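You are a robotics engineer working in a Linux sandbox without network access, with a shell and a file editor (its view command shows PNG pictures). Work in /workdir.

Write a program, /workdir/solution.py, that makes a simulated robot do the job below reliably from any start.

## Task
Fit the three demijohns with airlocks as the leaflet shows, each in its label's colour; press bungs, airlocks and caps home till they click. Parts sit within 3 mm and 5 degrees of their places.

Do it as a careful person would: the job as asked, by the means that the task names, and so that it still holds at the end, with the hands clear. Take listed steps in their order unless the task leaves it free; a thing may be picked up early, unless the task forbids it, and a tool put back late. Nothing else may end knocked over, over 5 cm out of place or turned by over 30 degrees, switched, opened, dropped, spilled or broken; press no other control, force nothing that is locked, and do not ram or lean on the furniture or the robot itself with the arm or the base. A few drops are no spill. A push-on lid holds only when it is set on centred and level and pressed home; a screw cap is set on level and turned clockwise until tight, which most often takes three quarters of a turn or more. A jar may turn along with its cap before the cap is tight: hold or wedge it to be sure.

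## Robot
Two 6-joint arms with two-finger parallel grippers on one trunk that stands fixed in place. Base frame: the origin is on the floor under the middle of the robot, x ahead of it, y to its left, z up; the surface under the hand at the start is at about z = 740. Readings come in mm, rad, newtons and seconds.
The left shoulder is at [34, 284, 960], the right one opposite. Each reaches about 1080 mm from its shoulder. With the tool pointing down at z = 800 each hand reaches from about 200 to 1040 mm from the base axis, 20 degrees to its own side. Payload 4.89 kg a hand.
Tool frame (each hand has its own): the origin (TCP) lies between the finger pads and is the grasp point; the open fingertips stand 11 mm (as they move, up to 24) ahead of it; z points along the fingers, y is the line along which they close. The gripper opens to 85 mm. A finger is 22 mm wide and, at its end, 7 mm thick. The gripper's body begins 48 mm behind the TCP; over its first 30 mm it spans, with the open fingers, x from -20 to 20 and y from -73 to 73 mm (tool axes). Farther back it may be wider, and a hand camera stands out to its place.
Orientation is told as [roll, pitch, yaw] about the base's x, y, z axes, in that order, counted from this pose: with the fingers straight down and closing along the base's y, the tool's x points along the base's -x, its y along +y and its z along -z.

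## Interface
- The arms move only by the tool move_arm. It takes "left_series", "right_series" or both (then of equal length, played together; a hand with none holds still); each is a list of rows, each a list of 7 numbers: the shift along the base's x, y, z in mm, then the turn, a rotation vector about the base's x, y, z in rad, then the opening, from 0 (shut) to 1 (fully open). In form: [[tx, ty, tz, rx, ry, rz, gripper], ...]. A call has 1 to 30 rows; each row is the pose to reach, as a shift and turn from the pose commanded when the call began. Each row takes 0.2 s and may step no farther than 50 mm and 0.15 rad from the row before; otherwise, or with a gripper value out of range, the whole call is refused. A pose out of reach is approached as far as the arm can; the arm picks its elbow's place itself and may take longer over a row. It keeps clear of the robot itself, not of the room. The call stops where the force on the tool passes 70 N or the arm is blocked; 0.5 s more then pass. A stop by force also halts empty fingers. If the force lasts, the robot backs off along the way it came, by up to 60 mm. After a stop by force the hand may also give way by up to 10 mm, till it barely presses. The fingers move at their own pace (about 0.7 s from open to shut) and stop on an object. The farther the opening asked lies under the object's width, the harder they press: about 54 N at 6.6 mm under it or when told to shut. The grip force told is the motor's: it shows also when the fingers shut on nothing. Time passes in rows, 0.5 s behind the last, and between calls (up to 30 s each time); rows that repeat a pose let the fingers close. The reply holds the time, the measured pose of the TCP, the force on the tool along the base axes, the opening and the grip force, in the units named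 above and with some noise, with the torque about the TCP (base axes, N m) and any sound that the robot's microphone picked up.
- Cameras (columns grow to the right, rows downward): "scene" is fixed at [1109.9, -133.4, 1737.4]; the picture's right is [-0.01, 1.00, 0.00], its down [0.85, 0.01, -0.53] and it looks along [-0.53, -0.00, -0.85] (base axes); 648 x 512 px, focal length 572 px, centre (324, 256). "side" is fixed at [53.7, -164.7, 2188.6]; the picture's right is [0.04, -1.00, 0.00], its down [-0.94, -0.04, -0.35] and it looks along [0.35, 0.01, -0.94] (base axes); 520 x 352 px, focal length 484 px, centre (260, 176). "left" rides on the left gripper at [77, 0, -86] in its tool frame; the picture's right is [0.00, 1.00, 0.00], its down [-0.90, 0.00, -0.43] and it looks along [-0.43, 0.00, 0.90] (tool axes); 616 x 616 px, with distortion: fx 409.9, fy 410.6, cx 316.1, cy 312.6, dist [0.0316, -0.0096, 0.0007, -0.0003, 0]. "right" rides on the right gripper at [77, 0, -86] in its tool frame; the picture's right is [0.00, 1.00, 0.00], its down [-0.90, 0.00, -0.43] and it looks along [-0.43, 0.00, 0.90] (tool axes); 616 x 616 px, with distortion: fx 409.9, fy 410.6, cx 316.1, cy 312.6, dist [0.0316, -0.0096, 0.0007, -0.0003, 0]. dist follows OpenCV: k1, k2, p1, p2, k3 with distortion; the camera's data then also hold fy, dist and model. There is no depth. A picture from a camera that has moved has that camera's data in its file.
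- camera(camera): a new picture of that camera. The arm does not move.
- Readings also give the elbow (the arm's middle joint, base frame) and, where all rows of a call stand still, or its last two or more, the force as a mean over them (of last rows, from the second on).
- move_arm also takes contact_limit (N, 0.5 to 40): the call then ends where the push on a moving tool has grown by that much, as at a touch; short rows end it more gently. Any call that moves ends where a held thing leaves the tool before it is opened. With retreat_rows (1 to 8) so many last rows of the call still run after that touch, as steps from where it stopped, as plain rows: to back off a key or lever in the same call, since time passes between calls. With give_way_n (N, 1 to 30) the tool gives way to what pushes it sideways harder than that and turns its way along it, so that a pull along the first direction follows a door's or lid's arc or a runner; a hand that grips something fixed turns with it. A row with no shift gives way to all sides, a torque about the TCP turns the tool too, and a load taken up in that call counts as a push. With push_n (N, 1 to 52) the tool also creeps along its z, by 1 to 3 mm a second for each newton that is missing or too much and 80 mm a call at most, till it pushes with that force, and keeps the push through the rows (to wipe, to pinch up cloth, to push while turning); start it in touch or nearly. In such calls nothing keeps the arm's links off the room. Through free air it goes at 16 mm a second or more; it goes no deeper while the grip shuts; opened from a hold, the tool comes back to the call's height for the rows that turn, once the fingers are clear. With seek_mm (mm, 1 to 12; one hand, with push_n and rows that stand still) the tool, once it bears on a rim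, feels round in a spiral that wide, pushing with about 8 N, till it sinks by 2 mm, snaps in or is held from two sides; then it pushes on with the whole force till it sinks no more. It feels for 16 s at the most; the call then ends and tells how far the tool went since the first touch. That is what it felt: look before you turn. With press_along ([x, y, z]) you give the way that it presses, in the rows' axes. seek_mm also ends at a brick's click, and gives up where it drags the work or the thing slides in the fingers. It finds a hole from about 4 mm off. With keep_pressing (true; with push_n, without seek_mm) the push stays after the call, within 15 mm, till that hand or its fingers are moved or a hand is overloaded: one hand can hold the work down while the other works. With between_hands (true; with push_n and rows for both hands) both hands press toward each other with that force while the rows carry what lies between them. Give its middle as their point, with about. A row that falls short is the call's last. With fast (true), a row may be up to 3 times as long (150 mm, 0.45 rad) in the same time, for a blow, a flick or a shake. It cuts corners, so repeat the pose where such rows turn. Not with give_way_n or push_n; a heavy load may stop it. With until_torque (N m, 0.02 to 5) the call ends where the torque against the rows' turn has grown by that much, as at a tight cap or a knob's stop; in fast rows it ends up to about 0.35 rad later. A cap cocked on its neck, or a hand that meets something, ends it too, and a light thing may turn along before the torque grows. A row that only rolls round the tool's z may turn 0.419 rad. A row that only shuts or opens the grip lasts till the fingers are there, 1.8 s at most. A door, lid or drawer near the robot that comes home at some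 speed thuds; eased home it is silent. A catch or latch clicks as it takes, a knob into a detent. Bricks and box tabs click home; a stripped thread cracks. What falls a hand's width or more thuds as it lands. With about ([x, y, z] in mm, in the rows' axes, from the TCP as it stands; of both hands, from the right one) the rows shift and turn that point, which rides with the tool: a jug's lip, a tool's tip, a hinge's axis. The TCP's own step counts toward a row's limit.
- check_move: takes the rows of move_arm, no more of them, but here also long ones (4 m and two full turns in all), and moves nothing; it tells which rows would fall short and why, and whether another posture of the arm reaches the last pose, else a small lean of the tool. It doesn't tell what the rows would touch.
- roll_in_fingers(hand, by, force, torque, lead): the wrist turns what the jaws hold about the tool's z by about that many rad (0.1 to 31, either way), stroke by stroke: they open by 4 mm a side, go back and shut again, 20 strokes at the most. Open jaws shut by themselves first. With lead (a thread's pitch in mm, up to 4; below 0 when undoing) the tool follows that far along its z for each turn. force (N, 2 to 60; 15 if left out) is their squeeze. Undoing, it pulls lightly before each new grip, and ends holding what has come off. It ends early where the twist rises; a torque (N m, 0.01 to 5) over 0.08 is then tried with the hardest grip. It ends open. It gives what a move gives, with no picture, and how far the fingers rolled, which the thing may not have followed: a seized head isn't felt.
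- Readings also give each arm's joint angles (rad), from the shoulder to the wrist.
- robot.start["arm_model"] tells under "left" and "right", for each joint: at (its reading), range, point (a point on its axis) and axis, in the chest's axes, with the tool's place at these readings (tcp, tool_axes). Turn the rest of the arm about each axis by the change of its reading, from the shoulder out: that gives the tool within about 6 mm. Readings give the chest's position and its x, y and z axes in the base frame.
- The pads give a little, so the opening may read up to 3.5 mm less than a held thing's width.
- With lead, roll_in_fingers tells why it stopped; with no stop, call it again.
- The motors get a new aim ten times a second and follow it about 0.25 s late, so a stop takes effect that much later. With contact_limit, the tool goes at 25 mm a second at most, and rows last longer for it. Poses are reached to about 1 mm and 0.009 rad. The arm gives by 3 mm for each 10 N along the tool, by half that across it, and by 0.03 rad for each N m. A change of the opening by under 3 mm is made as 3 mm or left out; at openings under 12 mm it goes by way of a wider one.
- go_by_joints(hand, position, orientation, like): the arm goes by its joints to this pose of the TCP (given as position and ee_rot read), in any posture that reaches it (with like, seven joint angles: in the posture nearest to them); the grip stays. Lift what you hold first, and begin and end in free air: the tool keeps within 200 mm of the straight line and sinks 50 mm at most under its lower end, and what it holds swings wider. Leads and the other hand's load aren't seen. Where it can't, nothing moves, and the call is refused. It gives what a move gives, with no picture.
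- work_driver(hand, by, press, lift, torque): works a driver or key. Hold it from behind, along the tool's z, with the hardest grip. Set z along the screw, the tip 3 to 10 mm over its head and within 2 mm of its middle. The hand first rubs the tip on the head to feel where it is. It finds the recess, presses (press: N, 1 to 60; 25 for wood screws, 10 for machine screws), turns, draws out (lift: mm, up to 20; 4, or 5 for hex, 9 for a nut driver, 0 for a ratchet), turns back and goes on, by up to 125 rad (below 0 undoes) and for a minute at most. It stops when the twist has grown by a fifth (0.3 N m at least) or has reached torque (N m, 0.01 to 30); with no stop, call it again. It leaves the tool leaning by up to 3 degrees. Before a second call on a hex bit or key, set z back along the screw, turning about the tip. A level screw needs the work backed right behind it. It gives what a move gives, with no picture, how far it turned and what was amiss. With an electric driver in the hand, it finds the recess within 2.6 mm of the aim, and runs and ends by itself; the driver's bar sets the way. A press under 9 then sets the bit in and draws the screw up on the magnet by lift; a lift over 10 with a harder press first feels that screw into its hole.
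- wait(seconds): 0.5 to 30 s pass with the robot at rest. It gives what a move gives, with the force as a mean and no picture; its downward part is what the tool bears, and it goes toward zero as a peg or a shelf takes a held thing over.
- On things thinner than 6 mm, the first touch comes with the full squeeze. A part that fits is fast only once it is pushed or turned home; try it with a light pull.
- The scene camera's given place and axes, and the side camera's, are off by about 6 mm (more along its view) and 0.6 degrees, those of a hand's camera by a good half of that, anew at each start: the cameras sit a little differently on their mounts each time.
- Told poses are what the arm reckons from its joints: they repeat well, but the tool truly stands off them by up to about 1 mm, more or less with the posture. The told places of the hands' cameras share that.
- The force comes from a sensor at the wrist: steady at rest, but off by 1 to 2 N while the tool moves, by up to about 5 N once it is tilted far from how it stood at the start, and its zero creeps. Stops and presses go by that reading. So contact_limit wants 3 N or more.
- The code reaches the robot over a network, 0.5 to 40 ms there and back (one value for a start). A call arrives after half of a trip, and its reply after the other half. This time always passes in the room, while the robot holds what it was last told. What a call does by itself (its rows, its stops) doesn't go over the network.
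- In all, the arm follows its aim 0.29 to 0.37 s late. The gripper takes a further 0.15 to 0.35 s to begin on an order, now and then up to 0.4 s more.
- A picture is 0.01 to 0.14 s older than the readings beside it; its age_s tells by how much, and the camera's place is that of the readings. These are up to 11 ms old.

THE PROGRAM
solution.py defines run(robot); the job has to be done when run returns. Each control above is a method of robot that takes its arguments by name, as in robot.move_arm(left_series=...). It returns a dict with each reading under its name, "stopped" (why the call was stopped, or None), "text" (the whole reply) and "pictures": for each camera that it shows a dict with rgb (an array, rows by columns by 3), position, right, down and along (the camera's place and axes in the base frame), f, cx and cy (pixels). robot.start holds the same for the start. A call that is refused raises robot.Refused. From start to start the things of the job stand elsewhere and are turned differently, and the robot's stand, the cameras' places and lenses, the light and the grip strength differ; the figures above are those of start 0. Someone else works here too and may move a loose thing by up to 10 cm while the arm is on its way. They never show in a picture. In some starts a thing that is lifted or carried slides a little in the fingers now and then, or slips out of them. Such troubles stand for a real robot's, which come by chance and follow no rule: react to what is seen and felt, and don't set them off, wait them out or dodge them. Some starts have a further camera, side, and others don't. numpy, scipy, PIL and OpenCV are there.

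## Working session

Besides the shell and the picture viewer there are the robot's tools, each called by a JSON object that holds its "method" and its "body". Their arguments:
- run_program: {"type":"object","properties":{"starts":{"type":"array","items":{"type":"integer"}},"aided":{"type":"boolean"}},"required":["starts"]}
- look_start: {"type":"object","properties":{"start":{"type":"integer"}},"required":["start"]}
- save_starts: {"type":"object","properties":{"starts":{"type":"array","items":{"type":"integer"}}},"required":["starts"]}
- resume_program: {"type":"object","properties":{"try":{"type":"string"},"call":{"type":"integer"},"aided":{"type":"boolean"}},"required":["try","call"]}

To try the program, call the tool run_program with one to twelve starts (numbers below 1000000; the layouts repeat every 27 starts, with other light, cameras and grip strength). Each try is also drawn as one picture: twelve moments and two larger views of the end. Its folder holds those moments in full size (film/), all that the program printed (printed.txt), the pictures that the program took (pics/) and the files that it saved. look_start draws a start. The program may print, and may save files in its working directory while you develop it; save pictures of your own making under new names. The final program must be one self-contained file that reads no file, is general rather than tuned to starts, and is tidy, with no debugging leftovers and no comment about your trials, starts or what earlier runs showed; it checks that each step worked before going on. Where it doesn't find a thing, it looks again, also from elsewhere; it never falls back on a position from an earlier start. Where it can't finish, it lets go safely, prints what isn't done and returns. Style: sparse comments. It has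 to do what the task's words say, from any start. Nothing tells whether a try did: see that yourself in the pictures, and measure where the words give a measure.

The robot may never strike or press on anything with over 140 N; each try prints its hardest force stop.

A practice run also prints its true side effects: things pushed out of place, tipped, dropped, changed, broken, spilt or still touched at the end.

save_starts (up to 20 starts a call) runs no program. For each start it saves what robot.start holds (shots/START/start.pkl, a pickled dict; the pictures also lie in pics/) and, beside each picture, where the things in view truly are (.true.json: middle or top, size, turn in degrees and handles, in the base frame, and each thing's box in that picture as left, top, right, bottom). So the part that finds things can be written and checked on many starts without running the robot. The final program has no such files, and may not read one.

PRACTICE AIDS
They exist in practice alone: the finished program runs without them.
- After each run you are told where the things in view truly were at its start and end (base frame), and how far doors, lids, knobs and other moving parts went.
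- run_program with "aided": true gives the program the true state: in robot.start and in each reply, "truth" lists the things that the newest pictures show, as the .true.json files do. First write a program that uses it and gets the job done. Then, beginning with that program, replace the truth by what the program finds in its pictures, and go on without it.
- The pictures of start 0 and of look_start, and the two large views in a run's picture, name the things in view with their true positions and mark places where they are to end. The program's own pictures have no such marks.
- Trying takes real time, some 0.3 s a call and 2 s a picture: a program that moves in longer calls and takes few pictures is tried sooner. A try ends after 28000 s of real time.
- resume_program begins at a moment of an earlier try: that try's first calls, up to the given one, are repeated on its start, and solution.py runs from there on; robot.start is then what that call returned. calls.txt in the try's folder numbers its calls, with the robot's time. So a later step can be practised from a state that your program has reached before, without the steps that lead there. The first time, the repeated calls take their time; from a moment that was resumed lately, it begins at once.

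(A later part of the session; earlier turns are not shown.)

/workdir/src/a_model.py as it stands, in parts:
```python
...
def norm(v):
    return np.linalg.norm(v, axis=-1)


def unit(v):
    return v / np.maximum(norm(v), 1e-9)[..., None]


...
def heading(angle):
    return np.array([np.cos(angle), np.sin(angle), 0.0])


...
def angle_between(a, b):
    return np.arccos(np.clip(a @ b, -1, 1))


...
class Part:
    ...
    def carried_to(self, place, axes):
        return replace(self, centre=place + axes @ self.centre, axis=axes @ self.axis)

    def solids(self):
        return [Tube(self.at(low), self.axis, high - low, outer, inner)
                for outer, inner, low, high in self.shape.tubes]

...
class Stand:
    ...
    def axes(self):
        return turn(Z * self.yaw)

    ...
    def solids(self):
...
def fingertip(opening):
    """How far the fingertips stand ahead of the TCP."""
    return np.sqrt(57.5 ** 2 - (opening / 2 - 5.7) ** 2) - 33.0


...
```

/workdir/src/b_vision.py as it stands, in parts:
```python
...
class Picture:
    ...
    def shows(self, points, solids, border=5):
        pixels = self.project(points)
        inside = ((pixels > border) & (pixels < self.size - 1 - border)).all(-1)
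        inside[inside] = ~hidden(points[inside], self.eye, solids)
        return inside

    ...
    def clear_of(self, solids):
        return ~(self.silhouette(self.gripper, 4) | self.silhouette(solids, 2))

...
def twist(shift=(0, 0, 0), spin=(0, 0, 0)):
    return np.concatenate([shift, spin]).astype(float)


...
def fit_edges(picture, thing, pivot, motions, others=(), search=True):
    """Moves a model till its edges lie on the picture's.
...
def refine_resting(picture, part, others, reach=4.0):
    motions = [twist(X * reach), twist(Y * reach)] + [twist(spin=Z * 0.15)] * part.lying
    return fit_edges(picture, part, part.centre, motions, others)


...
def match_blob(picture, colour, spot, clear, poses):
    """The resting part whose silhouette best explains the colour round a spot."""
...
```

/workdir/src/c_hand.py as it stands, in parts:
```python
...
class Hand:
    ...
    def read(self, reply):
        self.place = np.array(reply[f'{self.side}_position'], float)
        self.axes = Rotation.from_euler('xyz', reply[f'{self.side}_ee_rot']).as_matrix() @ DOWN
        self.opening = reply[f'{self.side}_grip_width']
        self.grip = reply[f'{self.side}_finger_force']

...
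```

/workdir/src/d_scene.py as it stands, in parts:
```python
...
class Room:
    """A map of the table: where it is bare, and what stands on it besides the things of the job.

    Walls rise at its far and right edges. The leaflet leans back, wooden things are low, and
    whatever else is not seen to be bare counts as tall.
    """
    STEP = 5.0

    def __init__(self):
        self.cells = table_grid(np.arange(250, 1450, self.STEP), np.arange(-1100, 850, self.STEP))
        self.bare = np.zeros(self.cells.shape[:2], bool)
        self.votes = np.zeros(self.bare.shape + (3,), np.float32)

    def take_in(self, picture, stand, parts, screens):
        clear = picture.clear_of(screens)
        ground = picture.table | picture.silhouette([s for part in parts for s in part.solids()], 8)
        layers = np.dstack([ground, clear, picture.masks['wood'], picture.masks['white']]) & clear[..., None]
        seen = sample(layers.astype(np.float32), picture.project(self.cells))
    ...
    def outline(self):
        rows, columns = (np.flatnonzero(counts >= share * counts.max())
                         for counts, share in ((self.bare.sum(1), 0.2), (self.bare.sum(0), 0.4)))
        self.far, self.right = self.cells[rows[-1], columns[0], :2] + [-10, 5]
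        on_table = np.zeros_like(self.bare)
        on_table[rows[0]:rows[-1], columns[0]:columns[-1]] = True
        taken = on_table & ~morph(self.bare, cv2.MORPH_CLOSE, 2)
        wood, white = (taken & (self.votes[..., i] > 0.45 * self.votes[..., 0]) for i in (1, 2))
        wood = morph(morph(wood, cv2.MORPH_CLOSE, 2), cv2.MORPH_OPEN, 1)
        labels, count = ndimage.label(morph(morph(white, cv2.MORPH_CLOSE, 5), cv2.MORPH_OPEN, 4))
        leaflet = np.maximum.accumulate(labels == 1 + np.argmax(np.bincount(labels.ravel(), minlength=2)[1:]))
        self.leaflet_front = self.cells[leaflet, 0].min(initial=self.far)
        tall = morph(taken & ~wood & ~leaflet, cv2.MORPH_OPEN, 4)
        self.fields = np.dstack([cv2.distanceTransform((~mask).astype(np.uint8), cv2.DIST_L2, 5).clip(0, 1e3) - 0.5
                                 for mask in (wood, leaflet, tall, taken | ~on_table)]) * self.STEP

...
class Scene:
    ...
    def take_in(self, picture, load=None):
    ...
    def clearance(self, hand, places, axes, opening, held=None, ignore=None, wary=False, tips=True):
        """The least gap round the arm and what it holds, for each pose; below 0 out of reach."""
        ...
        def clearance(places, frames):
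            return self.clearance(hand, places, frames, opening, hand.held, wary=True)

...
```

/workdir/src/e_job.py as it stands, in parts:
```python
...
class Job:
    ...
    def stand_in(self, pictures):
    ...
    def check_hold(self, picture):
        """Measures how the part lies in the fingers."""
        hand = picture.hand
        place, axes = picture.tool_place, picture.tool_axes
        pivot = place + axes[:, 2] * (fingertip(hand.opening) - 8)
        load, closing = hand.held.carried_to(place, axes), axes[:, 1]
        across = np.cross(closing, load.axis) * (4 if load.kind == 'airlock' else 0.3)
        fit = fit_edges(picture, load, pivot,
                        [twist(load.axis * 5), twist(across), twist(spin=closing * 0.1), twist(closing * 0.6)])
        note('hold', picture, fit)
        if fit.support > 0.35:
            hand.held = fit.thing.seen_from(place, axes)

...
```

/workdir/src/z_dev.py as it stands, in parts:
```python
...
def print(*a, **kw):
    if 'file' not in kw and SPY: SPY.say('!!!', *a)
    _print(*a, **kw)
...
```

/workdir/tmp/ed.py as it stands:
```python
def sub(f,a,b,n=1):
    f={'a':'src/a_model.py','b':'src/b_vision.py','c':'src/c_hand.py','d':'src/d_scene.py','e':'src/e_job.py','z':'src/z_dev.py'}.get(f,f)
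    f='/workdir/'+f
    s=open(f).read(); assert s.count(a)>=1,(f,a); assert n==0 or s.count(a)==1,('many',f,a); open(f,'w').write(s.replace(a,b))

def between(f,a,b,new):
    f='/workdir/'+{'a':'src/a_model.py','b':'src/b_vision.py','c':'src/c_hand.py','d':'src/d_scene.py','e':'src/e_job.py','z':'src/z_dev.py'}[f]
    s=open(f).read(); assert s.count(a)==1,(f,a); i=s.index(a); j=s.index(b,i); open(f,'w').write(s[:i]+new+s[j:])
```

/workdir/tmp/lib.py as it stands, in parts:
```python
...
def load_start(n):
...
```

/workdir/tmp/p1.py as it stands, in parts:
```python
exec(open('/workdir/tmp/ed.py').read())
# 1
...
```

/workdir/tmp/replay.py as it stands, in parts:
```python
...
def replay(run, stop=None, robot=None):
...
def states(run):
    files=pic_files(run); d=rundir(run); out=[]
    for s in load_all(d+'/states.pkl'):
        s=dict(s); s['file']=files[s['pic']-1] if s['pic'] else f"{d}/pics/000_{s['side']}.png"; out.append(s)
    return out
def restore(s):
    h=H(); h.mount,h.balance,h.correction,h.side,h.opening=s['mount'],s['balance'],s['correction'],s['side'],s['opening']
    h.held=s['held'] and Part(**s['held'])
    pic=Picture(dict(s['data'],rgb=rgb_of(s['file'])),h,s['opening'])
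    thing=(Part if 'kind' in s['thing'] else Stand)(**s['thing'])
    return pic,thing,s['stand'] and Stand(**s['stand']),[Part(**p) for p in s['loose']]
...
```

View /workdir/start0/pics/000_scene.png

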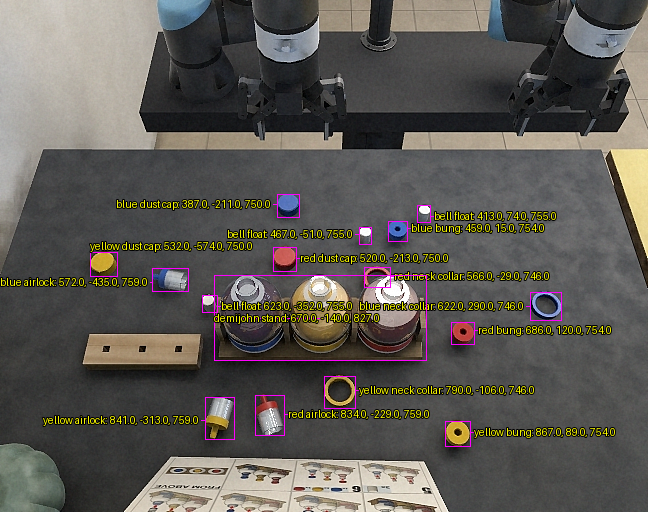

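```bash
cd /workdir && cat tmp/lib.py | head -50; cat > tmp/r2.py <<'EOF'
exec(open('/workdir/tmp/replay.py').read())
note=lambda *a:None
class R:
    class Refused(Exception): pass
for n in range(47):
    s,T=load_start(n); r=R(); r.start=s
    job=Job(r); sc=job.scene
    pictures=[h.first_picture for h in job.hands]
    sc.stand=job.stand_in(pictures)
    for p in pictures: sc.take_in(p)
    out=[]
    for h in job.hands:
        out.append(round(sc.clearance(h,h.place[None],h.axes,85,wary=True)[0]))
    print(n,sc.stand is not None and sc.stand.centre[:2],'far',sc.room.far,'right',sc.room.right,out)
EOF
python tmp/r2.py
```

```text
import pickle, json, time, sys, glob, os
for f in sorted(glob.glob('/workdir/src/[a-y]_*.py')):
    exec(compile(open(f).read(), f, 'exec'))
np.set_printoptions(precision=2, suppress=True, linewidth=160)
NAMES={'neck collar':'collar','bung':'bung','airlock':'airlock','dust cap':'cap'}
def truth_parts(T):
    parts=[];stand=None;holder=None
    for t in T:
        n=t['name']; c=np.array(t['centre'],float)
        if n=='demijohn stand':
            stand=Stand(np.array([c[0],c[1],TABLE]),np.radians((t['yaw']+90+90)%180-90),('blue','yellow','red'))
        elif n=='bell float': kind,col='float','white'
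        elif n.split(' ',1)[1] in NAMES: kind,col=NAMES[n.split(' ',1)[1]],n.split()[0]
        else: holder=t; continue
        if n!='demijohn stand':
            ax=Z if t['tilt']<30 else -Z if t['tilt']>150 else -heading(np.radians(t['yaw']))
            parts.append(Part(kind,col,c,ax))
    return parts,stand,holder
class FakeHand:
    def __init__(s, start, side):
        p=np.array(start[side+'_position']); R=Rotation.from_euler('xyz',start[side+'_ee_rot']).as_matrix()@DOWN
        e,A=told_pose(start['pictures'][side]); s.mount=((e-p)@R,R.T@A)
        s.opening=start[side+'_grip_width']; s.balance=white_balance(start['pictures'][side]['rgb']); s.correction=np.zeros(6); s.side=side
def load_start(n):
    s=pickle.load(open(f'/workdir/shots/{n}/start.pkl','rb'))
    T={}
    for f in glob.glob(f'/workdir/shots/{n}/pics/*.true.json'):
        for t in json.load(open(f))['things']: T[(t['name'],tuple(t['centre']))]=t
    T=list(T.values())
    if not any('stand' in t['name'] for t in T):
        c={3:(770,-240),8:(820,-140),14:(720,-90),24:None}.get(n%27)
        if c is None:
            pics=[Picture(s['pictures'][k],FakeHand(s,k),85) for k in ('left','right')]
            c=find_stand(pics).centre[:2]; c=np.round((c-[20,10])/50)*50+[20,10]
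        T.append(dict(name='demijohn stand',centre=[c[0],c[1],827],yaw=-90))
    return s,T
def draw(pic, things, im=None, col=(0,255,0), sc=1, others=()):
    if im is None: im=cv2.resize(np.clip(pic.rgb,0,255).astype('u1')[...,::-1],None,fx=sc,fy=sc,interpolation=cv2.INTER_CUBIC)
    for t in things:
        P,_=t.edges(pic.eye); P=P[pic.shows(P,t.solids()+pic.gripper+list(others))]
        for u,v in (pic.project(P)+0.5)*sc-0.5: cv2.circle(im,(int(round(u)),int(round(v))),int(sc>1),col,-1)
    return im
def montage(L,cols,name='/workdir/tmp/a.jpg'):
    L=list(L)
    while len(L)%cols: L.append(L[0]*0)
    cv2.imwrite(name,np.vstack([np.hstack(L[i:i+cols]) for i in range(0,len(L),cols)]),[1,93])
S0=pickle.load(open('/workdir/shots/0/start.pkl','rb'))
def old_pic(name, side='right'):
    d=pickle.load(open('/workdir/runs/'+name+'.pkl','rb')); h=FakeHand(S0,side); h.opening=d.get('w',85)
    return Picture(d['pic'],h,h.opening),d
0 [ 669.85 -141.86] far 1045.0 right -495.0 [20, 134]
1 [ 768.94 -138.01] far 1015.0 right -485.0 [17, 151]
2 [ 674.32 -139.58] far 1080.0 right -525.0 [50, 162]
3 [ 772.18 -238.61] far 1015.0 right -595.0 [113, 162]
4 [720.19 -92.43] far 1005.0 right -575.0 [100, 157]
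5 [ 774.35 -189.45] far 1040.0 right -540.0 [57, 162]
6 [668.52 -43.51] far 1015.0 right -400.0 [-63, 162]
7 [ 664.26 -237.6 ] far 1100.0 right -585.0 [103, 130]
8 [ 820.89 -139.32] far 1040.0 right -730.0 [162, 162]
9 [ 669.63 -141.81] far 1065.0 right -535.0 [23, 162]
10 [ 671.95 -237.25] far 1095.0 right -645.0 [125, 162]
11 [ 721.01 -241.89] far 965.0 right -845.0 [86, 162]
12 [ 772.41 -141.87] far 1075.0 right -685.0 [118, 162]
13 [721.08 -96.  ] far 1085.0 right -540.0 [63, 133]
14 [719.55 -92.07] far 1115.0 right -420.0 [-45, 162]
15 [719.84 -89.77] far 1150.0 right -585.0 [106, 121]
16 [723.07   9.6 ] far 1085.0 right -465.0 [1, 162]
17 [ 718.17 -188.49] far 1040.0 right -440.0 [-27, 162]
18 [ 667.42 -240.29] far 1095.0 right -690.0 [111, 162]
19 [ 819.78 -192.55] far 1050.0 right -505.0 [30, 162]
20 [ 769.94 -139.85] far 1015.0 right -520.0 [45, 137]
21 [ 670.92 -239.04] far 1005.0 right -585.0 [100, 162]
22 [ 668.09 -142.09] far 1090.0 right -555.0 [73, 118]
23 [ 817.78 -189.65] far 1050.0 right -595.0 [74, 162]
24 [816.76 -94.63] far 1030.0 right -580.0 [102, 162]
25 [ 719.17 -190.85] far 1055.0 right -660.0 [146, 162]
26 [ 775.55 -236.03] far 1005.0 right -740.0 [107, 162]
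27 [ 665.4  -142.74] far 990.0 right -595.0 [116, 162]
28 [ 769.36 -144.97] far 1000.0 right -535.0 [60, 162]
29 [ 668.79 -143.87] far 1100.0 right -490.0 [24, 112]
30 [ 763.92 -245.06] far 1055.0 right -500.0 [32, 162]
31 [715.81 -92.6 ] far 1000.0 right -555.0 [73, 162]
32 [ 773.06 -193.69] far 1125.0 right -550.0 [73, 162]
33 [668.82 -41.53] far 1005.0 right -500.0 [36, 162]
34 [ 668.62 -243.98] far 1065.0 right -600.0 [88, 162]
35 [ 821.58 -142.25] far 1110.0 right -705.0 [147, 162]
36 [ 671.3  -141.32] far 1060.0 right -665.0 [103, 154]
37 [ 666.94 -240.48] far 945.0 right -600.0 [104, 104]
38 [ 722.9 -239.7] far 955.0 right -735.0 [87, 162]
39 [ 760.85 -142.06] far 950.0 right -600.0 [92, 162]
40 [720.55 -90.75] far 1065.0 right -595.0 [98, 153]
41 [721.34 -90.74] far 1155.0 right -460.0 [-21, 90]
42 [721.91 -91.45] far 1025.0 right -615.0 [108, 162]
43 [721.82  11.88] far 1015.0 right -485.0 [16, 162]
44 [ 719.95 -191.55] far 1145.0 right -505.0 [28, 118]
45 [ 665.79 -236.2 ] far 1085.0 right -840.0 [162, 161]
46 [ 818.98 -195.1 ] far 1055.0 right -565.0 [87, 162]
```

```bash
cd /workdir && cat > tmp/p2.py <<'EOF'
exec(open('/workdir/tmp/ed.py').read())
sub('d',"""        self.far, self.right = self.cells[rows[-1], columns[0], :2] + [-10, 5]
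""","""        self.far = self.cells[rows[-1], 0, 0] - 10
        self.right = min(self.cells[0, columns[0], 1] + 5, -self.ELBOW_ROOM)
""")
sub('d',"""    STEP = 5.0

    def __init__""","""    STEP = 5.0
    ELBOW_ROOM = 540.0    # no wall is nearer to the robot's side than this

    def __init__""")
EOF
python tmp/p2.py; cat > tmp/t7.py <<'EOF'
exec(open('/workdir/tmp/replay.py').read())
note=lambda *a:None
R={}
for run in sys.argv[1:]:
  base=None
  for s in states(run):
    if s['tag']=='at grasp': base=None
    if s['tag']!='hold': continue
    pic,t,st,lo=restore(s); place,axes=pic.tool_place,pic.tool_axes
    if base is None: base=pic.hand.held
    load=base.carried_to(place,axes); closing=axes[:,1]
    tp=[p for p in s['truth'] if p['name'].endswith(load.kind) and norm(p['centre']-load.centre)<20]
    if not tp: continue
    tp=min(tp,key=lambda p:norm(p['centre']-load.centre))
    pivot = place + axes[:, 2] * (fingertip(pic.opening) - 8)
    across = np.cross(closing, load.axis) * (4 if load.kind == 'airlock' else 0.3)
    mot=[twist(load.axis * 5), twist(across), twist(closing * 0.6), twist(spin=closing * 0.1)]
    a=fit_edges(pic,load,pivot,mot[:3]); b=fit_edges(pic,load,pivot,mot)
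    def e(p): return [norm(p.centre-tp['centre']),abs(np.degrees(angle_between(p.axis,Z))-tp['tilt'])]
    row=e(load)+e(a.thing)+[a.support]+e(b.thing)+[b.support]
    R.setdefault(load.kind,[]).append(row)
    if max(row[0],row[2],row[5])>2.3 or max(row[1],row[3],row[6])>3: print(run,s['pic'],load.kind,np.round(row,2).tolist())
for k,v in R.items(): v=np.array(v); print(k,len(v),'mean',v.mean(0).round(2).tolist(),'max',v.max(0).round(2).tolist(), 'gain',np.percentile(v[:,7]-v[:,4],[0,5,50,95,100]).round(2).tolist())
EOF
python tmp/t7.py 15:1 15:2 15:3 15:4 15:5 15:7 15:8 15:12 14:3 14:8 14:16 14:19
```

```text
15:3 42 bung [1.55, 0.46, 2.84, 0.46, 0.6, 2.78, 0.37, 0.6]
15:3 59 airlock [1.95, 0.42, 2.85, 0.42, 0.76, 2.64, 0.1, 0.75]
15:3 60 airlock [2.07, 0.41, 2.73, 0.41, 0.76, 2.64, 0.07, 0.76]
15:3 67 airlock [1.25, 0.27, 2.56, 0.27, 0.7, 2.58, 0.28, 0.68]
15:3 68 airlock [1.02, 0.37, 2.52, 0.37, 0.75, 2.5, 0.39, 0.76]
15:4 27 collar [1.73, 0.34, 1.91, 0.34, 0.39, 1.0, 4.84, 0.43]
15:4 28 collar [2.5, 0.25, 3.33, 0.25, 0.43, 2.27, 1.74, 0.44]
15:4 29 collar [3.11, 0.05, 2.3, 0.05, 0.6, 4.43, 3.79, 0.55]
15:4 30 collar [1.39, 3.03, 1.28, 3.03, 0.6, 1.86, 0.41, 0.71]
15:4 31 collar [1.89, 3.4, 1.29, 3.4, 0.56, 1.81, 0.29, 0.73]
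15:4 32 collar [2.66, 3.1, 3.59, 3.1, 0.57, 2.53, 2.15, 0.6]
15:4 33 collar [2.64, 6.36, 4.58, 6.36, 0.55, 1.35, 1.35, 0.7]
15:4 34 collar [2.51, 3.23, 2.02, 3.23, 0.45, 1.64, 1.03, 0.76]
15:4 35 collar [2.31, 10.26, 2.28, 10.26, 0.48, 0.82, 0.79, 0.69]
15:4 49 bung [1.57, 0.42, 2.44, 0.42, 0.4, 1.57, 1.22, 0.42]
15:4 80 float [2.23, 0.18, 1.41, 0.18, 0.68, 1.02, 5.19, 0.61]
15:4 81 float [2.64, 0.12, 2.18, 0.12, 0.65, 2.04, 0.2, 0.68]
15:4 82 float [2.96, 0.26, 2.12, 0.26, 0.59, 1.54, 5.28, 0.55]
15:8 65 airlock [2.82, 0.16, 1.46, 0.16, 0.73, 1.46, 0.18, 0.72]
15:8 66 airlock [2.49, 0.17, 1.22, 0.17, 0.73, 1.23, 0.21, 0.73]
14:3 57 airlock [2.23, 0.49, 2.61, 0.49, 0.73, 2.57, 0.55, 0.73]
14:3 63 airlock [1.29, 3.13, 3.34, 3.13, 0.4, 1.38, 0.66, 0.45]
14:3 64 airlock [1.14, 2.99, 6.86, 2.99, 0.42, 1.9, 0.22, 0.55]
14:3 65 airlock [1.21, 3.2, 5.5, 3.2, 0.47, 1.1, 0.85, 0.54]
14:3 66 airlock [1.77, 3.16, 1.75, 3.16, 0.39, 1.26, 1.48, 0.5]
14:3 78 airlock [1.25, 1.3, 2.37, 1.3, 0.6, 1.6, 0.23, 0.71]
14:3 79 airlock [2.03, 1.3, 2.15, 1.3, 0.73, 2.35, 0.38, 0.77]
14:3 82 airlock [1.45, 1.53, 2.63, 1.53, 0.54, 1.84, 0.13, 0.72]
14:3 85 airlock [1.84, 2.86, 3.62, 2.86, 0.52, 2.17, 0.43, 0.74]
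14:3 88 airlock [2.18, 2.32, 1.91, 2.32, 0.59, 2.58, 0.31, 0.79]
14:3 90 airlock [1.83, 2.63, 3.29, 2.63, 0.56, 2.12, 0.11, 0.72]
14:3 91 airlock [2.09, 2.64, 1.66, 2.64, 0.52, 2.37, 0.19, 0.77]
14:3 93 airlock [1.81, 2.89, 3.18, 2.89, 0.57, 2.23, 0.1, 0.71]
14:3 94 airlock [2.04, 2.8, 2.04, 2.8, 0.53, 2.31, 0.27, 0.71]
14:3 95 airlock [1.86, 2.97, 1.55, 2.97, 0.52, 2.32, 0.3, 0.72]
14:3 96 airlock [2.11, 2.92, 1.77, 2.92, 0.52, 2.55, 0.31, 0.76]
14:3 97 airlock [1.84, 2.93, 3.12, 2.93, 0.58, 2.25, 0.01, 0.72]
14:3 98 airlock [1.82, 3.24, 3.82, 3.24, 0.55, 2.03, 0.45, 0.74]
14:3 101 airlock [1.49, 3.45, 3.84, 3.45, 0.54, 2.01, 0.06, 0.71]
14:3 102 airlock [1.33, 3.3, 1.71, 3.3, 0.5, 1.76, 0.29, 0.66]
14:3 103 airlock [2.19, 3.42, 1.97, 3.42, 0.47, 2.5, 0.33, 0.78]
14:3 104 airlock [1.67, 3.91, 7.09, 3.91, 0.58, 1.97, 0.69, 0.79]
14:3 105 airlock [1.91, 3.92, 2.41, 3.92, 0.52, 2.26, 0.61, 0.74]
14:3 106 airlock [0.77, 3.21, 1.81, 3.21, 0.53, 1.19, 0.09, 0.8]
14:8 64 airlock [0.87, 0.66, 2.32, 0.66, 0.76, 2.27, 0.28, 0.76]
14:8 67 airlock [0.93, 2.65, 7.39, 2.65, 0.66, 2.79, 0.2, 0.76]
14:8 68 airlock [0.34, 2.6, 2.76, 2.6, 0.58, 1.58, 0.12, 0.77]
14:8 69 airlock [1.26, 2.65, 1.7, 2.65, 0.62, 2.68, 0.23, 0.8]
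14:8 70 airlock [0.93, 2.71, 1.91, 2.71, 0.62, 2.42, 0.36, 0.81]
14:8 72 airlock [0.52, 2.6, 3.85, 2.6, 0.62, 2.19, 0.18, 0.8]
14:8 75 airlock [0.79, 1.98, 4.43, 1.98, 0.58, 2.48, 0.23, 0.77]
14:8 76 airlock [0.88, 2.21, 5.52, 2.21, 0.63, 2.57, 0.15, 0.83]
14:8 78 airlock [0.64, 1.4, 1.94, 1.4, 0.6, 2.31, 0.53, 0.78]
14:8 79 airlock [0.74, 2.68, 6.27, 2.68, 0.66, 2.39, 0.49, 0.77]
14:8 80 airlock [0.81, 2.55, 3.21, 2.55, 0.63, 2.23, 0.14, 0.78]
14:8 82 airlock [0.77, 0.9, 2.16, 0.9, 0.61, 2.61, 0.17, 0.82]
14:8 83 airlock [0.52, 2.01, 1.1, 2.01, 0.54, 2.4, 0.07, 0.76]
14:8 84 airlock [0.64, 2.35, 4.07, 2.35, 0.65, 2.0, 0.22, 0.81]
14:8 87 airlock [0.92, 2.44, 6.9, 2.44, 0.68, 2.17, 0.33, 0.78]
14:8 88 airlock [0.69, 2.34, 4.3, 2.34, 0.63, 1.9, 0.08, 0.8]
14:8 89 airlock [0.57, 1.27, 1.67, 1.27, 0.59, 2.39, 0.55, 0.82]
14:8 90 airlock [1.09, 1.01, 1.99, 1.01, 0.63, 2.76, 0.13, 0.77]
14:8 91 airlock [0.58, 2.23, 2.32, 2.23, 0.69, 2.23, 0.11, 0.81]
14:8 92 airlock [0.3, 2.28, 5.0, 2.28, 0.65, 2.15, 0.06, 0.8]
14:8 95 airlock [0.68, 2.44, 6.47, 2.44, 0.65, 1.88, 0.42, 0.79]
14:8 96 airlock [0.31, 2.3, 4.89, 2.3, 0.63, 2.18, 0.1, 0.8]
14:8 98 airlock [1.1, 2.27, 5.34, 2.27, 0.62, 2.12, 0.14, 0.79]
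14:8 99 airlock [0.39, 2.37, 6.32, 2.37, 0.65, 1.6, 0.1, 0.78]
14:16 56 airlock [0.85, 1.91, 2.86, 1.91, 0.59, 0.78, 0.15, 0.82]
14:16 59 airlock [1.14, 3.24, 5.87, 3.24, 0.59, 1.25, 0.08, 0.78]
14:16 60 airlock [1.58, 3.24, 7.02, 3.24, 0.58, 0.9, 0.08, 0.84]
14:16 61 airlock [1.56, 3.23, 5.92, 3.23, 0.6, 0.99, 0.1, 0.84]
14:16 62 airlock [1.2, 3.06, 5.49, 3.06, 0.58, 1.18, 0.12, 0.83]
14:16 63 airlock [1.3, 4.07, 2.25, 4.07, 0.57, 1.16, 0.42, 0.79]
14:16 64 airlock [1.17, 3.63, 4.74, 3.63, 0.63, 1.21, 0.04, 0.85]
14:16 65 airlock [1.4, 3.65, 4.38, 3.65, 0.58, 1.0, 0.04, 0.86]
14:16 66 airlock [1.63, 3.64, 4.92, 3.64, 0.61, 1.07, 0.07, 0.88]
14:16 67 airlock [1.52, 4.43, 2.04, 4.43, 0.57, 0.58, 0.37, 0.8]
14:16 68 airlock [1.54, 2.7, 5.36, 2.7, 0.61, 1.55, 0.62, 0.81]
14:16 69 airlock [1.15, 4.43, 4.57, 4.43, 0.62, 0.87, 0.32, 0.84]
14:16 70 airlock [1.56, 4.38, 2.52, 4.38, 0.59, 0.95, 0.43, 0.86]
14:16 71 airlock [1.71, 4.99, 2.61, 4.99, 0.56, 1.0, 0.39, 0.84]
14:16 72 airlock [1.43, 4.64, 2.09, 4.64, 0.58, 0.59, 0.17, 0.82]
14:16 73 airlock [1.72, 4.46, 2.51, 4.46, 0.57, 0.94, 0.34, 0.82]
14:16 74 airlock [1.53, 3.04, 2.2, 3.04, 0.54, 0.55, 0.21, 0.79]
14:16 75 airlock [1.52, 5.2, 2.56, 5.2, 0.57, 1.18, 0.48, 0.86]
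14:16 76 airlock [1.57, 4.7, 2.21, 4.7, 0.56, 0.52, 0.17, 0.84]
14:16 77 airlock [1.55, 4.55, 2.28, 4.55, 0.57, 0.71, 0.34, 0.81]
14:16 78 airlock [1.65, 4.54, 2.77, 4.54, 0.58, 1.38, 0.36, 0.8]
14:16 79 airlock [1.27, 5.33, 2.59, 5.33, 0.57, 1.29, 0.4, 0.83]
14:16 80 airlock [1.81, 5.08, 2.39, 5.08, 0.54, 0.94, 0.2, 0.82]
14:16 81 airlock [1.65, 4.64, 2.46, 4.64, 0.61, 0.78, 0.27, 0.81]
14:16 82 airlock [1.62, 4.63, 2.65, 4.63, 0.59, 1.06, 0.28, 0.81]
14:16 83 airlock [1.61, 5.61, 2.42, 5.61, 0.54, 0.83, 0.36, 0.79]
14:16 84 airlock [1.92, 5.12, 3.04, 5.12, 0.52, 1.66, 0.25, 0.8]
14:16 85 airlock [1.32, 3.96, 2.04, 3.96, 0.57, 0.37, 0.67, 0.82]
14:16 86 airlock [1.75, 3.96, 2.99, 3.96, 0.56, 1.51, 0.66, 0.83]
14:16 87 airlock [1.57, 5.9, 2.95, 5.9, 0.51, 1.37, 0.54, 0.83]
14:16 88 airlock [1.41, 5.43, 1.94, 5.43, 0.47, 0.44, 0.07, 0.83]
14:16 89 airlock [1.14, 5.27, 1.62, 5.27, 0.5, 0.98, 0.07, 0.86]
14:19 34 collar [2.44, 0.2, 1.84, 0.2, 0.72, 1.83, 0.3, 0.72]
14:19 39 bung [3.72, 0.71, 3.6, 0.71, 0.46, 3.73, 0.13, 0.45]
14:19 107 cap [0.84, 179.72, 0.93, 179.72, 0.65, 0.35, 177.81, 0.72]
14:19 108 cap [1.03, 176.17, 0.57, 176.17, 0.66, 1.01, 177.57, 0.73]
14:19 109 cap [1.24, 176.13, 1.1, 176.13, 0.65, 0.82, 177.57, 0.73]
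14:19 110 cap [0.85, 176.09, 0.92, 176.09, 0.67, 0.46, 177.63, 0.73]
14:19 111 cap [0.79, 176.31, 0.4, 176.31, 0.67, 0.85, 177.43, 0.74]
14:19 112 cap [0.72, 176.33, 0.9, 176.33, 0.67, 0.34, 177.29, 0.71]
14:19 113 cap [1.45, 176.19, 1.24, 176.19, 0.65, 1.09, 177.5, 0.73]
14:19 114 cap [1.19, 176.09, 0.94, 176.09, 0.65, 0.92, 177.58, 0.7]
14:19 115 cap [0.33, 176.13, 0.48, 176.13, 0.65, 0.19, 177.67, 0.71]
14:19 116 cap [0.4, 175.67, 0.18, 175.67, 0.67, 0.49, 177.55, 0.72]
14:19 117 cap [1.23, 175.7, 0.99, 175.7, 0.68, 0.95, 177.58, 0.74]
14:19 118 cap [0.48, 174.31, 0.47, 174.31, 0.68, 0.74, 176.5, 0.74]
14:19 119 cap [0.42, 174.31, 0.5, 174.31, 0.66, 0.74, 176.49, 0.73]
14:19 120 cap [0.77, 174.09, 0.44, 174.09, 0.66, 0.62, 176.31, 0.73]
14:19 121 cap [1.27, 173.73, 0.87, 173.73, 0.63, 1.23, 176.01, 0.7]
14:19 122 cap [0.49, 175.86, 0.7, 175.86, 0.64, 0.37, 177.76, 0.71]
14:19 123 cap [1.09, 174.37, 0.83, 174.37, 0.67, 0.81, 176.69, 0.75]
14:19 124 cap [0.74, 174.34, 1.13, 174.34, 0.65, 0.53, 176.73, 0.73]
14:19 125 cap [0.88, 173.93, 0.66, 173.93, 0.65, 0.76, 176.25, 0.73]
14:19 126 cap [0.34, 173.95, 0.5, 173.95, 0.66, 0.48, 176.29, 0.74]
14:19 127 cap [1.18, 173.88, 0.83, 173.88, 0.65, 0.81, 176.19, 0.74]
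14:19 128 cap [0.48, 173.62, 0.27, 173.62, 0.62, 0.44, 176.03, 0.73]
14:19 129 cap [0.95, 175.65, 0.53, 175.65, 0.65, 0.86, 177.89, 0.72]
14:19 130 cap [0.65, 175.7, 0.18, 175.7, 0.66, 0.55, 177.8, 0.73]
14:19 131 cap [0.76, 175.67, 0.41, 175.67, 0.64, 0.5, 177.86, 0.72]
14:19 132 cap [0.75, 175.77, 0.43, 175.77, 0.65, 0.43, 177.79, 0.72]
14:19 133 cap [1.03, 176.0, 0.52, 176.0, 0.66, 0.85, 177.45, 0.73]
14:19 134 cap [0.41, 175.94, 0.71, 175.94, 0.61, 0.12, 177.48, 0.71]
14:19 135 cap [0.35, 175.46, 0.37, 175.46, 0.64, 0.34, 177.76, 0.73]
14:19 136 cap [1.07, 175.99, 0.51, 175.99, 0.65, 0.81, 177.58, 0.72]
14:19 137 cap [0.94, 175.91, 0.74, 175.91, 0.65, 0.86, 177.63, 0.71]
14:19 138 cap [0.5, 175.81, 0.42, 175.81, 0.64, 0.55, 177.64, 0.71]
14:19 139 cap [0.93, 175.7, 0.59, 175.7, 0.64, 0.56, 177.84, 0.73]
14:19 140 cap [0.53, 175.66, 0.35, 175.66, 0.62, 0.45, 177.83, 0.72]
14:19 141 cap [0.93, 175.66, 0.49, 175.66, 0.64, 0.81, 177.8, 0.71]
14:19 142 cap [0.92, 175.72, 0.54, 175.72, 0.64, 0.57, 177.81, 0.73]
14:19 143 cap [1.11, 175.61, 1.14, 175.61, 0.65, 0.76, 177.79, 0.73]
14:19 144 cap [1.12, 174.99, 0.91, 174.99, 0.64, 0.79, 177.63, 0.74]
14:19 145 cap [1.17, 175.0, 0.84, 175.0, 0.65, 0.9, 177.38, 0.74]
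14:19 146 cap [0.77, 174.93, 0.44, 174.93, 0.65, 0.54, 177.56, 0.74]
14:19 147 cap [0.95, 174.79, 0.92, 174.79, 0.62, 0.61, 177.27, 0.7]
14:19 148 cap [0.7, 174.57, 0.83, 174.57, 0.63, 0.48, 177.71, 0.7]
14:19 149 cap [0.5, 174.77, 1.02, 174.77, 0.65, 0.57, 177.78, 0.74]
14:19 150 cap [1.06, 174.68, 1.45, 174.68, 0.65, 0.79, 177.75, 0.76]
14:19 151 cap [0.75, 173.27, 0.83, 173.27, 0.66, 0.51, 176.48, 0.74]
14:19 152 cap [1.14, 174.36, 1.05, 174.36, 0.64, 0.93, 177.59, 0.73]
14:19 153 cap [1.17, 172.91, 0.91, 172.91, 0.64, 0.91, 176.16, 0.72]
14:19 154 cap [0.91, 172.88, 0.81, 172.88, 0.64, 0.69, 176.15, 0.75]
14:19 155 cap [0.91, 174.36, 1.18, 174.36, 0.63, 0.65, 177.51, 0.72]
14:19 156 cap [0.4, 174.8, 0.95, 174.8, 0.62, 0.42, 177.73, 0.74]
14:19 157 cap [0.85, 174.92, 0.55, 174.92, 0.63, 0.45, 177.58, 0.71]
14:19 158 cap [0.57, 174.71, 0.56, 174.71, 0.63, 0.38, 177.89, 0.73]
14:19 159 cap [0.45, 174.49, 0.71, 174.49, 0.63, 0.35, 177.81, 0.74]
14:19 160 cap [0.63, 174.43, 0.6, 174.43, 0.62, 0.29, 177.76, 0.72]
14:19 161 cap [0.39, 174.42, 0.95, 174.42, 0.6, 0.19, 177.76, 0.71]
14:19 162 cap [0.35, 174.95, 1.4, 174.95, 0.68, 0.42, 177.43, 0.71]
airlock 168 mean [1.23, 1.99, 2.39, 1.99, 0.65, 1.63, 0.35, 0.78] max [2.82, 5.9, 7.39, 5.9, 0.87, 2.79, 1.48, 0.9] gain [-0.02, -0.01, 0.14, 0.28, 0.36]
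collar 79 mean [1.17, 0.67, 1.2, 0.67, 0.75, 1.14, 0.56, 0.76] max [3.11, 10.26, 4.58, 10.26, 0.9, 4.43, 4.84, 0.9] gain [-0.04, -0.01, 0.0, 0.12, 0.31]
bung 60 mean [0.96, 0.31, 1.35, 0.31, 0.53, 1.2, 0.58, 0.54] max [3.72, 0.91, 3.6, 0.91, 0.7, 3.73, 1.66, 0.69] gain [-0.08, -0.02, 0.0, 0.04, 0.05]
float 38 mean [1.06, 0.36, 1.09, 0.36, 0.7, 1.05, 0.7, 0.7] max [2.96, 0.83, 2.18, 0.83, 0.82, 2.04, 5.28, 0.82] gain [-0.07, -0.04, -0.0, 0.02, 0.03]
cap 87 mean [0.82, 112.82, 0.91, 112.82, 0.7, 0.85, 114.27, 0.75] max [1.65, 179.72, 1.86, 179.72, 0.87, 1.87, 177.89, 0.87] gain [-0.01, -0.01, 0.07, 0.11, 0.12]
```

```bash
cd /workdir && cat > tmp/p3.py <<'EOF'
exec(open('/workdir/tmp/ed.py').read())
sub('e',"""        fit = fit_edges(picture, load, pivot,
                        [twist(load.axis * 5), twist(across), twist(spin=closing * 0.1), twist(closing * 0.6)])
""","""        shifts = [twist(load.axis * 5), twist(across), twist(closing * 0.6)]
        slid = fit_edges(picture, load, pivot, shifts)
        turned = fit_edges(picture, load, pivot, shifts + [twist(spin=closing * 0.1)])
        fit = turned if turned.support > slid.support + 0.05 else slid
""")
EOF
python tmp/p3.py; grep -H "left the tool\|thud\|not in the fingers" runs/01[2-5]_*/log.txt | sed 's/  */ /g' | cut -c1-200 | head -20; cat tmp/tape.py tmp/tr.py
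```

```text
runs/012_start0/log.txt:[137 p35 299s] . stopped in row 2 (right hand): the held thing left the tool; the commanded pose is now the measured one
runs/012_start0/log.txt:[137 p35 299s] !!! Trying again: stopped in row 2 (right hand): the held thing left the tool; the commanded pose is now the measured one
runs/013_start0/log.txt:[103 p31 248s] . stopped in row 3 (right hand): the held thing left the tool; the commanded pose is now the measured one
runs/013_start0/log.txt:[103 p31 248s] !!! Trying again: the blue bung is not in the fingers
runs/013_start0/log.txt:[160 p42 358s] . stopped in row 2 (right hand): the held thing left the tool; the commanded pose is now the measured one
runs/013_start0/log.txt:[160 p42 358s] !!! Trying again: stopped in row 2 (right hand): the held thing left the tool
runs/014_start16/log.txt:[162 p44 358s] . stopped in row 2 (right hand): the held thing left the tool; the commanded pose is now the measured one
runs/014_start19/log.txt:[225 p58 486s] . heard: thud | stopped in row 9 (right hand): the held thing left the tool; the commanded pose is now the measured one
runs/014_start19/log.txt:[225 p58 486s] !!! Trying again: the blue airlock is not in the fingers
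runs/014_start19/log.txt:[408 p103 884s] . heard: thud | stopped in row 4 (right hand): the held thing left the tool; the commanded pose is now the measured one
runs/014_start19/log.txt:[408 p103 884s] !!! Trying again: the red cap is not in the fingers
runs/014_start3/log.txt:[170 p47 355s] . stopped in row 2 (right hand): the held thing left the tool; the commanded pose is now the measured one
runs/014_start8/log.txt:[169 p49 377s] . stopped in row 2 (right hand): the held thing left the tool; the commanded pose is now the measured one
runs/014_start8/log.txt:[199 p55 428s] . stopped in row 2 (right hand): the held thing left the tool; the commanded pose is now the measured one
runs/015_start1/log.txt:[174 p53 394s] . stopped in row 3 (right hand): the held thing left the tool; the commanded pose is now the measured one
runs/015_start1/log.txt:[204 p58 445s] . stopped in row 3 (right hand): the held thing left the tool; the commanded pose is now the measured one
runs/015_start12/log.txt:[174 p48 407s] . stops so far: 1, the hardest at 70 N | stopped in row 3 (right hand): the held thing left the tool; the commanded pose is now the measured one
runs/015_start12/log.txt:[208 p56 465s] . stops so far: 1, the hardest at 70 N | stopped in row 3 (right hand): the held thing left the tool; the commanded pose is now the measured one
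runs/015_start12/log.txt:[217 p58 484s] !!! Trying again: the blue airlock is not in the fingers
runs/015_start12/log.txt:[218 p58 484s] . stops so far: 1, the hardest at 70 N | stopped in row 1 (right hand): the held thing left the tool; the commanded pose is now the measured one
import pickle,sys,glob,numpy as np
np.set_printoptions(precision=1,suppress=True,linewidth=200)
T=[]
with open("/workdir/runs/%03d_start%s"%(int(sys.argv[1].split(":")[0]),sys.argv[1].split(":")[1])+'/tape.pkl','rb') as h:
    while True:
        try: T.append(pickle.load(h))
        except EOFError: break
for i in range(int(sys.argv[2]),min(int(sys.argv[3])+1,len(T))):
    w,k,r=T[i]
    if w=='camera': print(i,'pic'); continue
    s='right' if 'right_series' in k else 'left'; rows=np.array(k[s+'_series'])
    print(i,f"{r['clock']:.1f}",s[0],len(rows),rows[-1,:3],np.degrees(rows[-1,3:6]),f'w{rows[-1,6]*85:.0f}',{a:b for a,b in k.items() if 'series' not in a and a!='press_along'} or '','->',r[s+'_position'],np.degrees(r[s+'_ee_rot']),'F',r[s+'_ft_force'],r[s+'_grip_width'],r[s+'_finger_force'],'STOP' if r['stopped'] else '','snap' if 'snap' in r['text'] else '')
# tr.py RUN:START name : truth of a thing over time
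import pickle,sys
r,s=sys.argv[1].split(':'); T=[]
with open("/workdir/runs/%03d_start%s/tape.pkl"%(int(r),s),'rb') as h:
    while True:
        try: T.append(pickle.load(h))
        except EOFError: break
last=None
for i,(w,k,r) in enumerate(T):
    for t in r.get('truth') or []:
        if t['name']==sys.argv[2] and w!='move':
            cur=(tuple(t['centre']),t['tilt'])
            if cur!=last: print(i,*cur,t['yaw'])
            last=cur
```

```bash
cd /workdir && cat > tmp/v5.py <<'EOF'
exec(open('/workdir/tmp/replay.py').read())
note=lambda *a:None
seen=set()
for run,lo,hi in [a.split(',') for a in sys.argv[1:]]:
  for s in states(run):
    if not int(lo)<=s['pic']<=int(hi) or s['pic'] in seen or s['tag'] not in('stand','at grasp'): continue
    seen.add(s['pic'])
    pic,t,st,lo_=restore(s); screens=st.solids(); clear=pic.clear_of(screens)
    for tp in s['truth']:
        if not tp['name'].endswith('bung') or tp['centre'][2]>790: continue
        col=tp['name'].split()[0]; c=np.array(tp['centre'],float)
        if not pic.shows(c[None],pic.gripper+screens).all(): continue
        out=[]
        around = [heading(a) for a in np.arange(24) * np.pi / 12]
        for g in ([('bung',Z)],[('bung',-Z)],[('bung',unit(a+Z*0.48)) for a in around],[('bung',a) for a in around],[('cap',Z)]):
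            p=match_blob(pic,col,c,clear,[g[i:i+100] for i in (0,)]); f=refine_resting(pic,p,screens)
            out.append(f'{p.score:.2f}/{f.support:.2f}')
        print(s['pic'],s['tag'],col,'tilt',tp['tilt'],f'd {norm(c-pic.eye):.0f}',*out)
EOF
python tmp/v5.py 15:2,45,66; python tmp/v5.py 15:4,22,50 | head -40
```

```text
45 at grasp yellow tilt 0 d 133 0.96/0.83 0.86/0.27 0.86/0.22 0.84/0.31 0.73/0.33
46 stand red tilt 0 d 418 0.84/0.66 0.64/0.46 0.65/0.36 0.65/0.29 0.70/0.53
48 stand red tilt 0 d 430 0.86/0.70 0.68/0.53 0.69/0.35 0.68/0.47 0.73/0.47
49 stand red tilt 0 d 332 0.97/0.67 0.85/0.38 0.85/0.35 0.81/0.30 0.76/0.37
50 stand red tilt 0 d 332 0.97/0.71 0.86/0.43 0.85/0.40 0.81/0.31 0.76/0.37
51 at grasp red tilt 0 d 133 0.87/0.91 0.76/0.28 0.78/0.20 0.77/0.29 0.69/0.30
53 stand red tilt 64 d 466 0.79/0.34 0.74/0.37 0.88/0.80 0.76/0.23 0.58/0.30
54 stand red tilt 64 d 315 0.95/0.49 0.85/0.28 0.90/0.74 0.85/0.27 0.79/0.54
55 stand red tilt 64 d 325 0.95/0.45 0.84/0.31 0.91/0.69 0.82/0.28 0.79/0.54
56 at grasp red tilt 64 d 128 0.88/0.25 0.80/0.23 0.82/0.17 0.80/0.15 0.76/0.23
57 stand red tilt 64 d 300 0.95/0.44 0.84/0.32 0.90/0.73 0.83/0.32 0.79/0.49
58 stand red tilt 64 d 324 0.94/0.45 0.84/0.32 0.90/0.71 0.82/0.28 0.79/0.50
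59 at grasp red tilt 64 d 128 0.89/0.26 0.80/0.24 0.82/0.17 0.80/0.12 0.76/0.23
60 stand red tilt 64 d 300 0.95/0.47 0.84/0.32 0.90/0.71 0.83/0.25 0.79/0.49
61 stand red tilt 64 d 325 0.94/0.47 0.84/0.31 0.90/0.72 0.82/0.28 0.79/0.54
62 at grasp red tilt 64 d 128 0.88/0.26 0.80/0.22 0.82/0.18 0.80/0.24 0.76/0.28
63 stand red tilt 64 d 300 0.94/0.49 0.84/0.34 0.90/0.72 0.83/0.27 0.79/0.49
64 stand red tilt 64 d 325 0.94/0.46 0.84/0.34 0.90/0.70 0.82/0.26 0.79/0.52
65 at grasp red tilt 64 d 128 0.89/0.25 0.80/0.23 0.82/0.17 0.80/0.14 0.75/0.23
66 stand red tilt 64 d 300 0.95/0.46 0.84/0.33 0.90/0.74 0.82/0.29 0.79/0.48
24 stand blue tilt 0 d 290 0.93/0.81 0.84/0.55 0.79/0.45 0.81/0.45 0.72/0.46
25 stand blue tilt 0 d 299 0.97/0.82 0.89/0.58 0.86/0.44 0.86/0.46 0.72/0.36
30 stand red tilt 0 d 483 0.98/0.81 0.89/0.69 0.88/0.46 0.87/0.45 0.73/0.43
30 stand yellow tilt 0 d 451 0.94/0.81 0.85/0.67 0.84/0.49 0.82/0.38 0.74/0.47
30 stand blue tilt 0 d 636 0.81/0.74 0.62/0.60 0.65/0.54 0.64/0.30 0.71/0.54
39 stand red tilt 0 d 363 0.91/0.80 0.81/0.61 0.77/0.28 0.79/0.26 0.69/0.50
39 stand yellow tilt 0 d 328 0.92/0.71 0.83/0.44 0.80/0.28 0.74/0.25 0.72/0.38
44 stand yellow tilt 0 d 341 0.95/0.81 0.85/0.45 0.83/0.38 0.82/0.33 0.72/0.40
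47 stand blue tilt 0 d 248 0.99/0.71 0.88/0.39 0.86/0.38 0.86/0.31 0.76/0.37
48 at grasp blue tilt 0 d 135 0.96/0.80 0.86/0.28 0.85/0.24 0.85/0.23 0.73/0.30
49 stand yellow tilt 0 d 374 0.92/0.81 0.85/0.48 0.81/0.37 0.82/0.37 0.68/0.36
```

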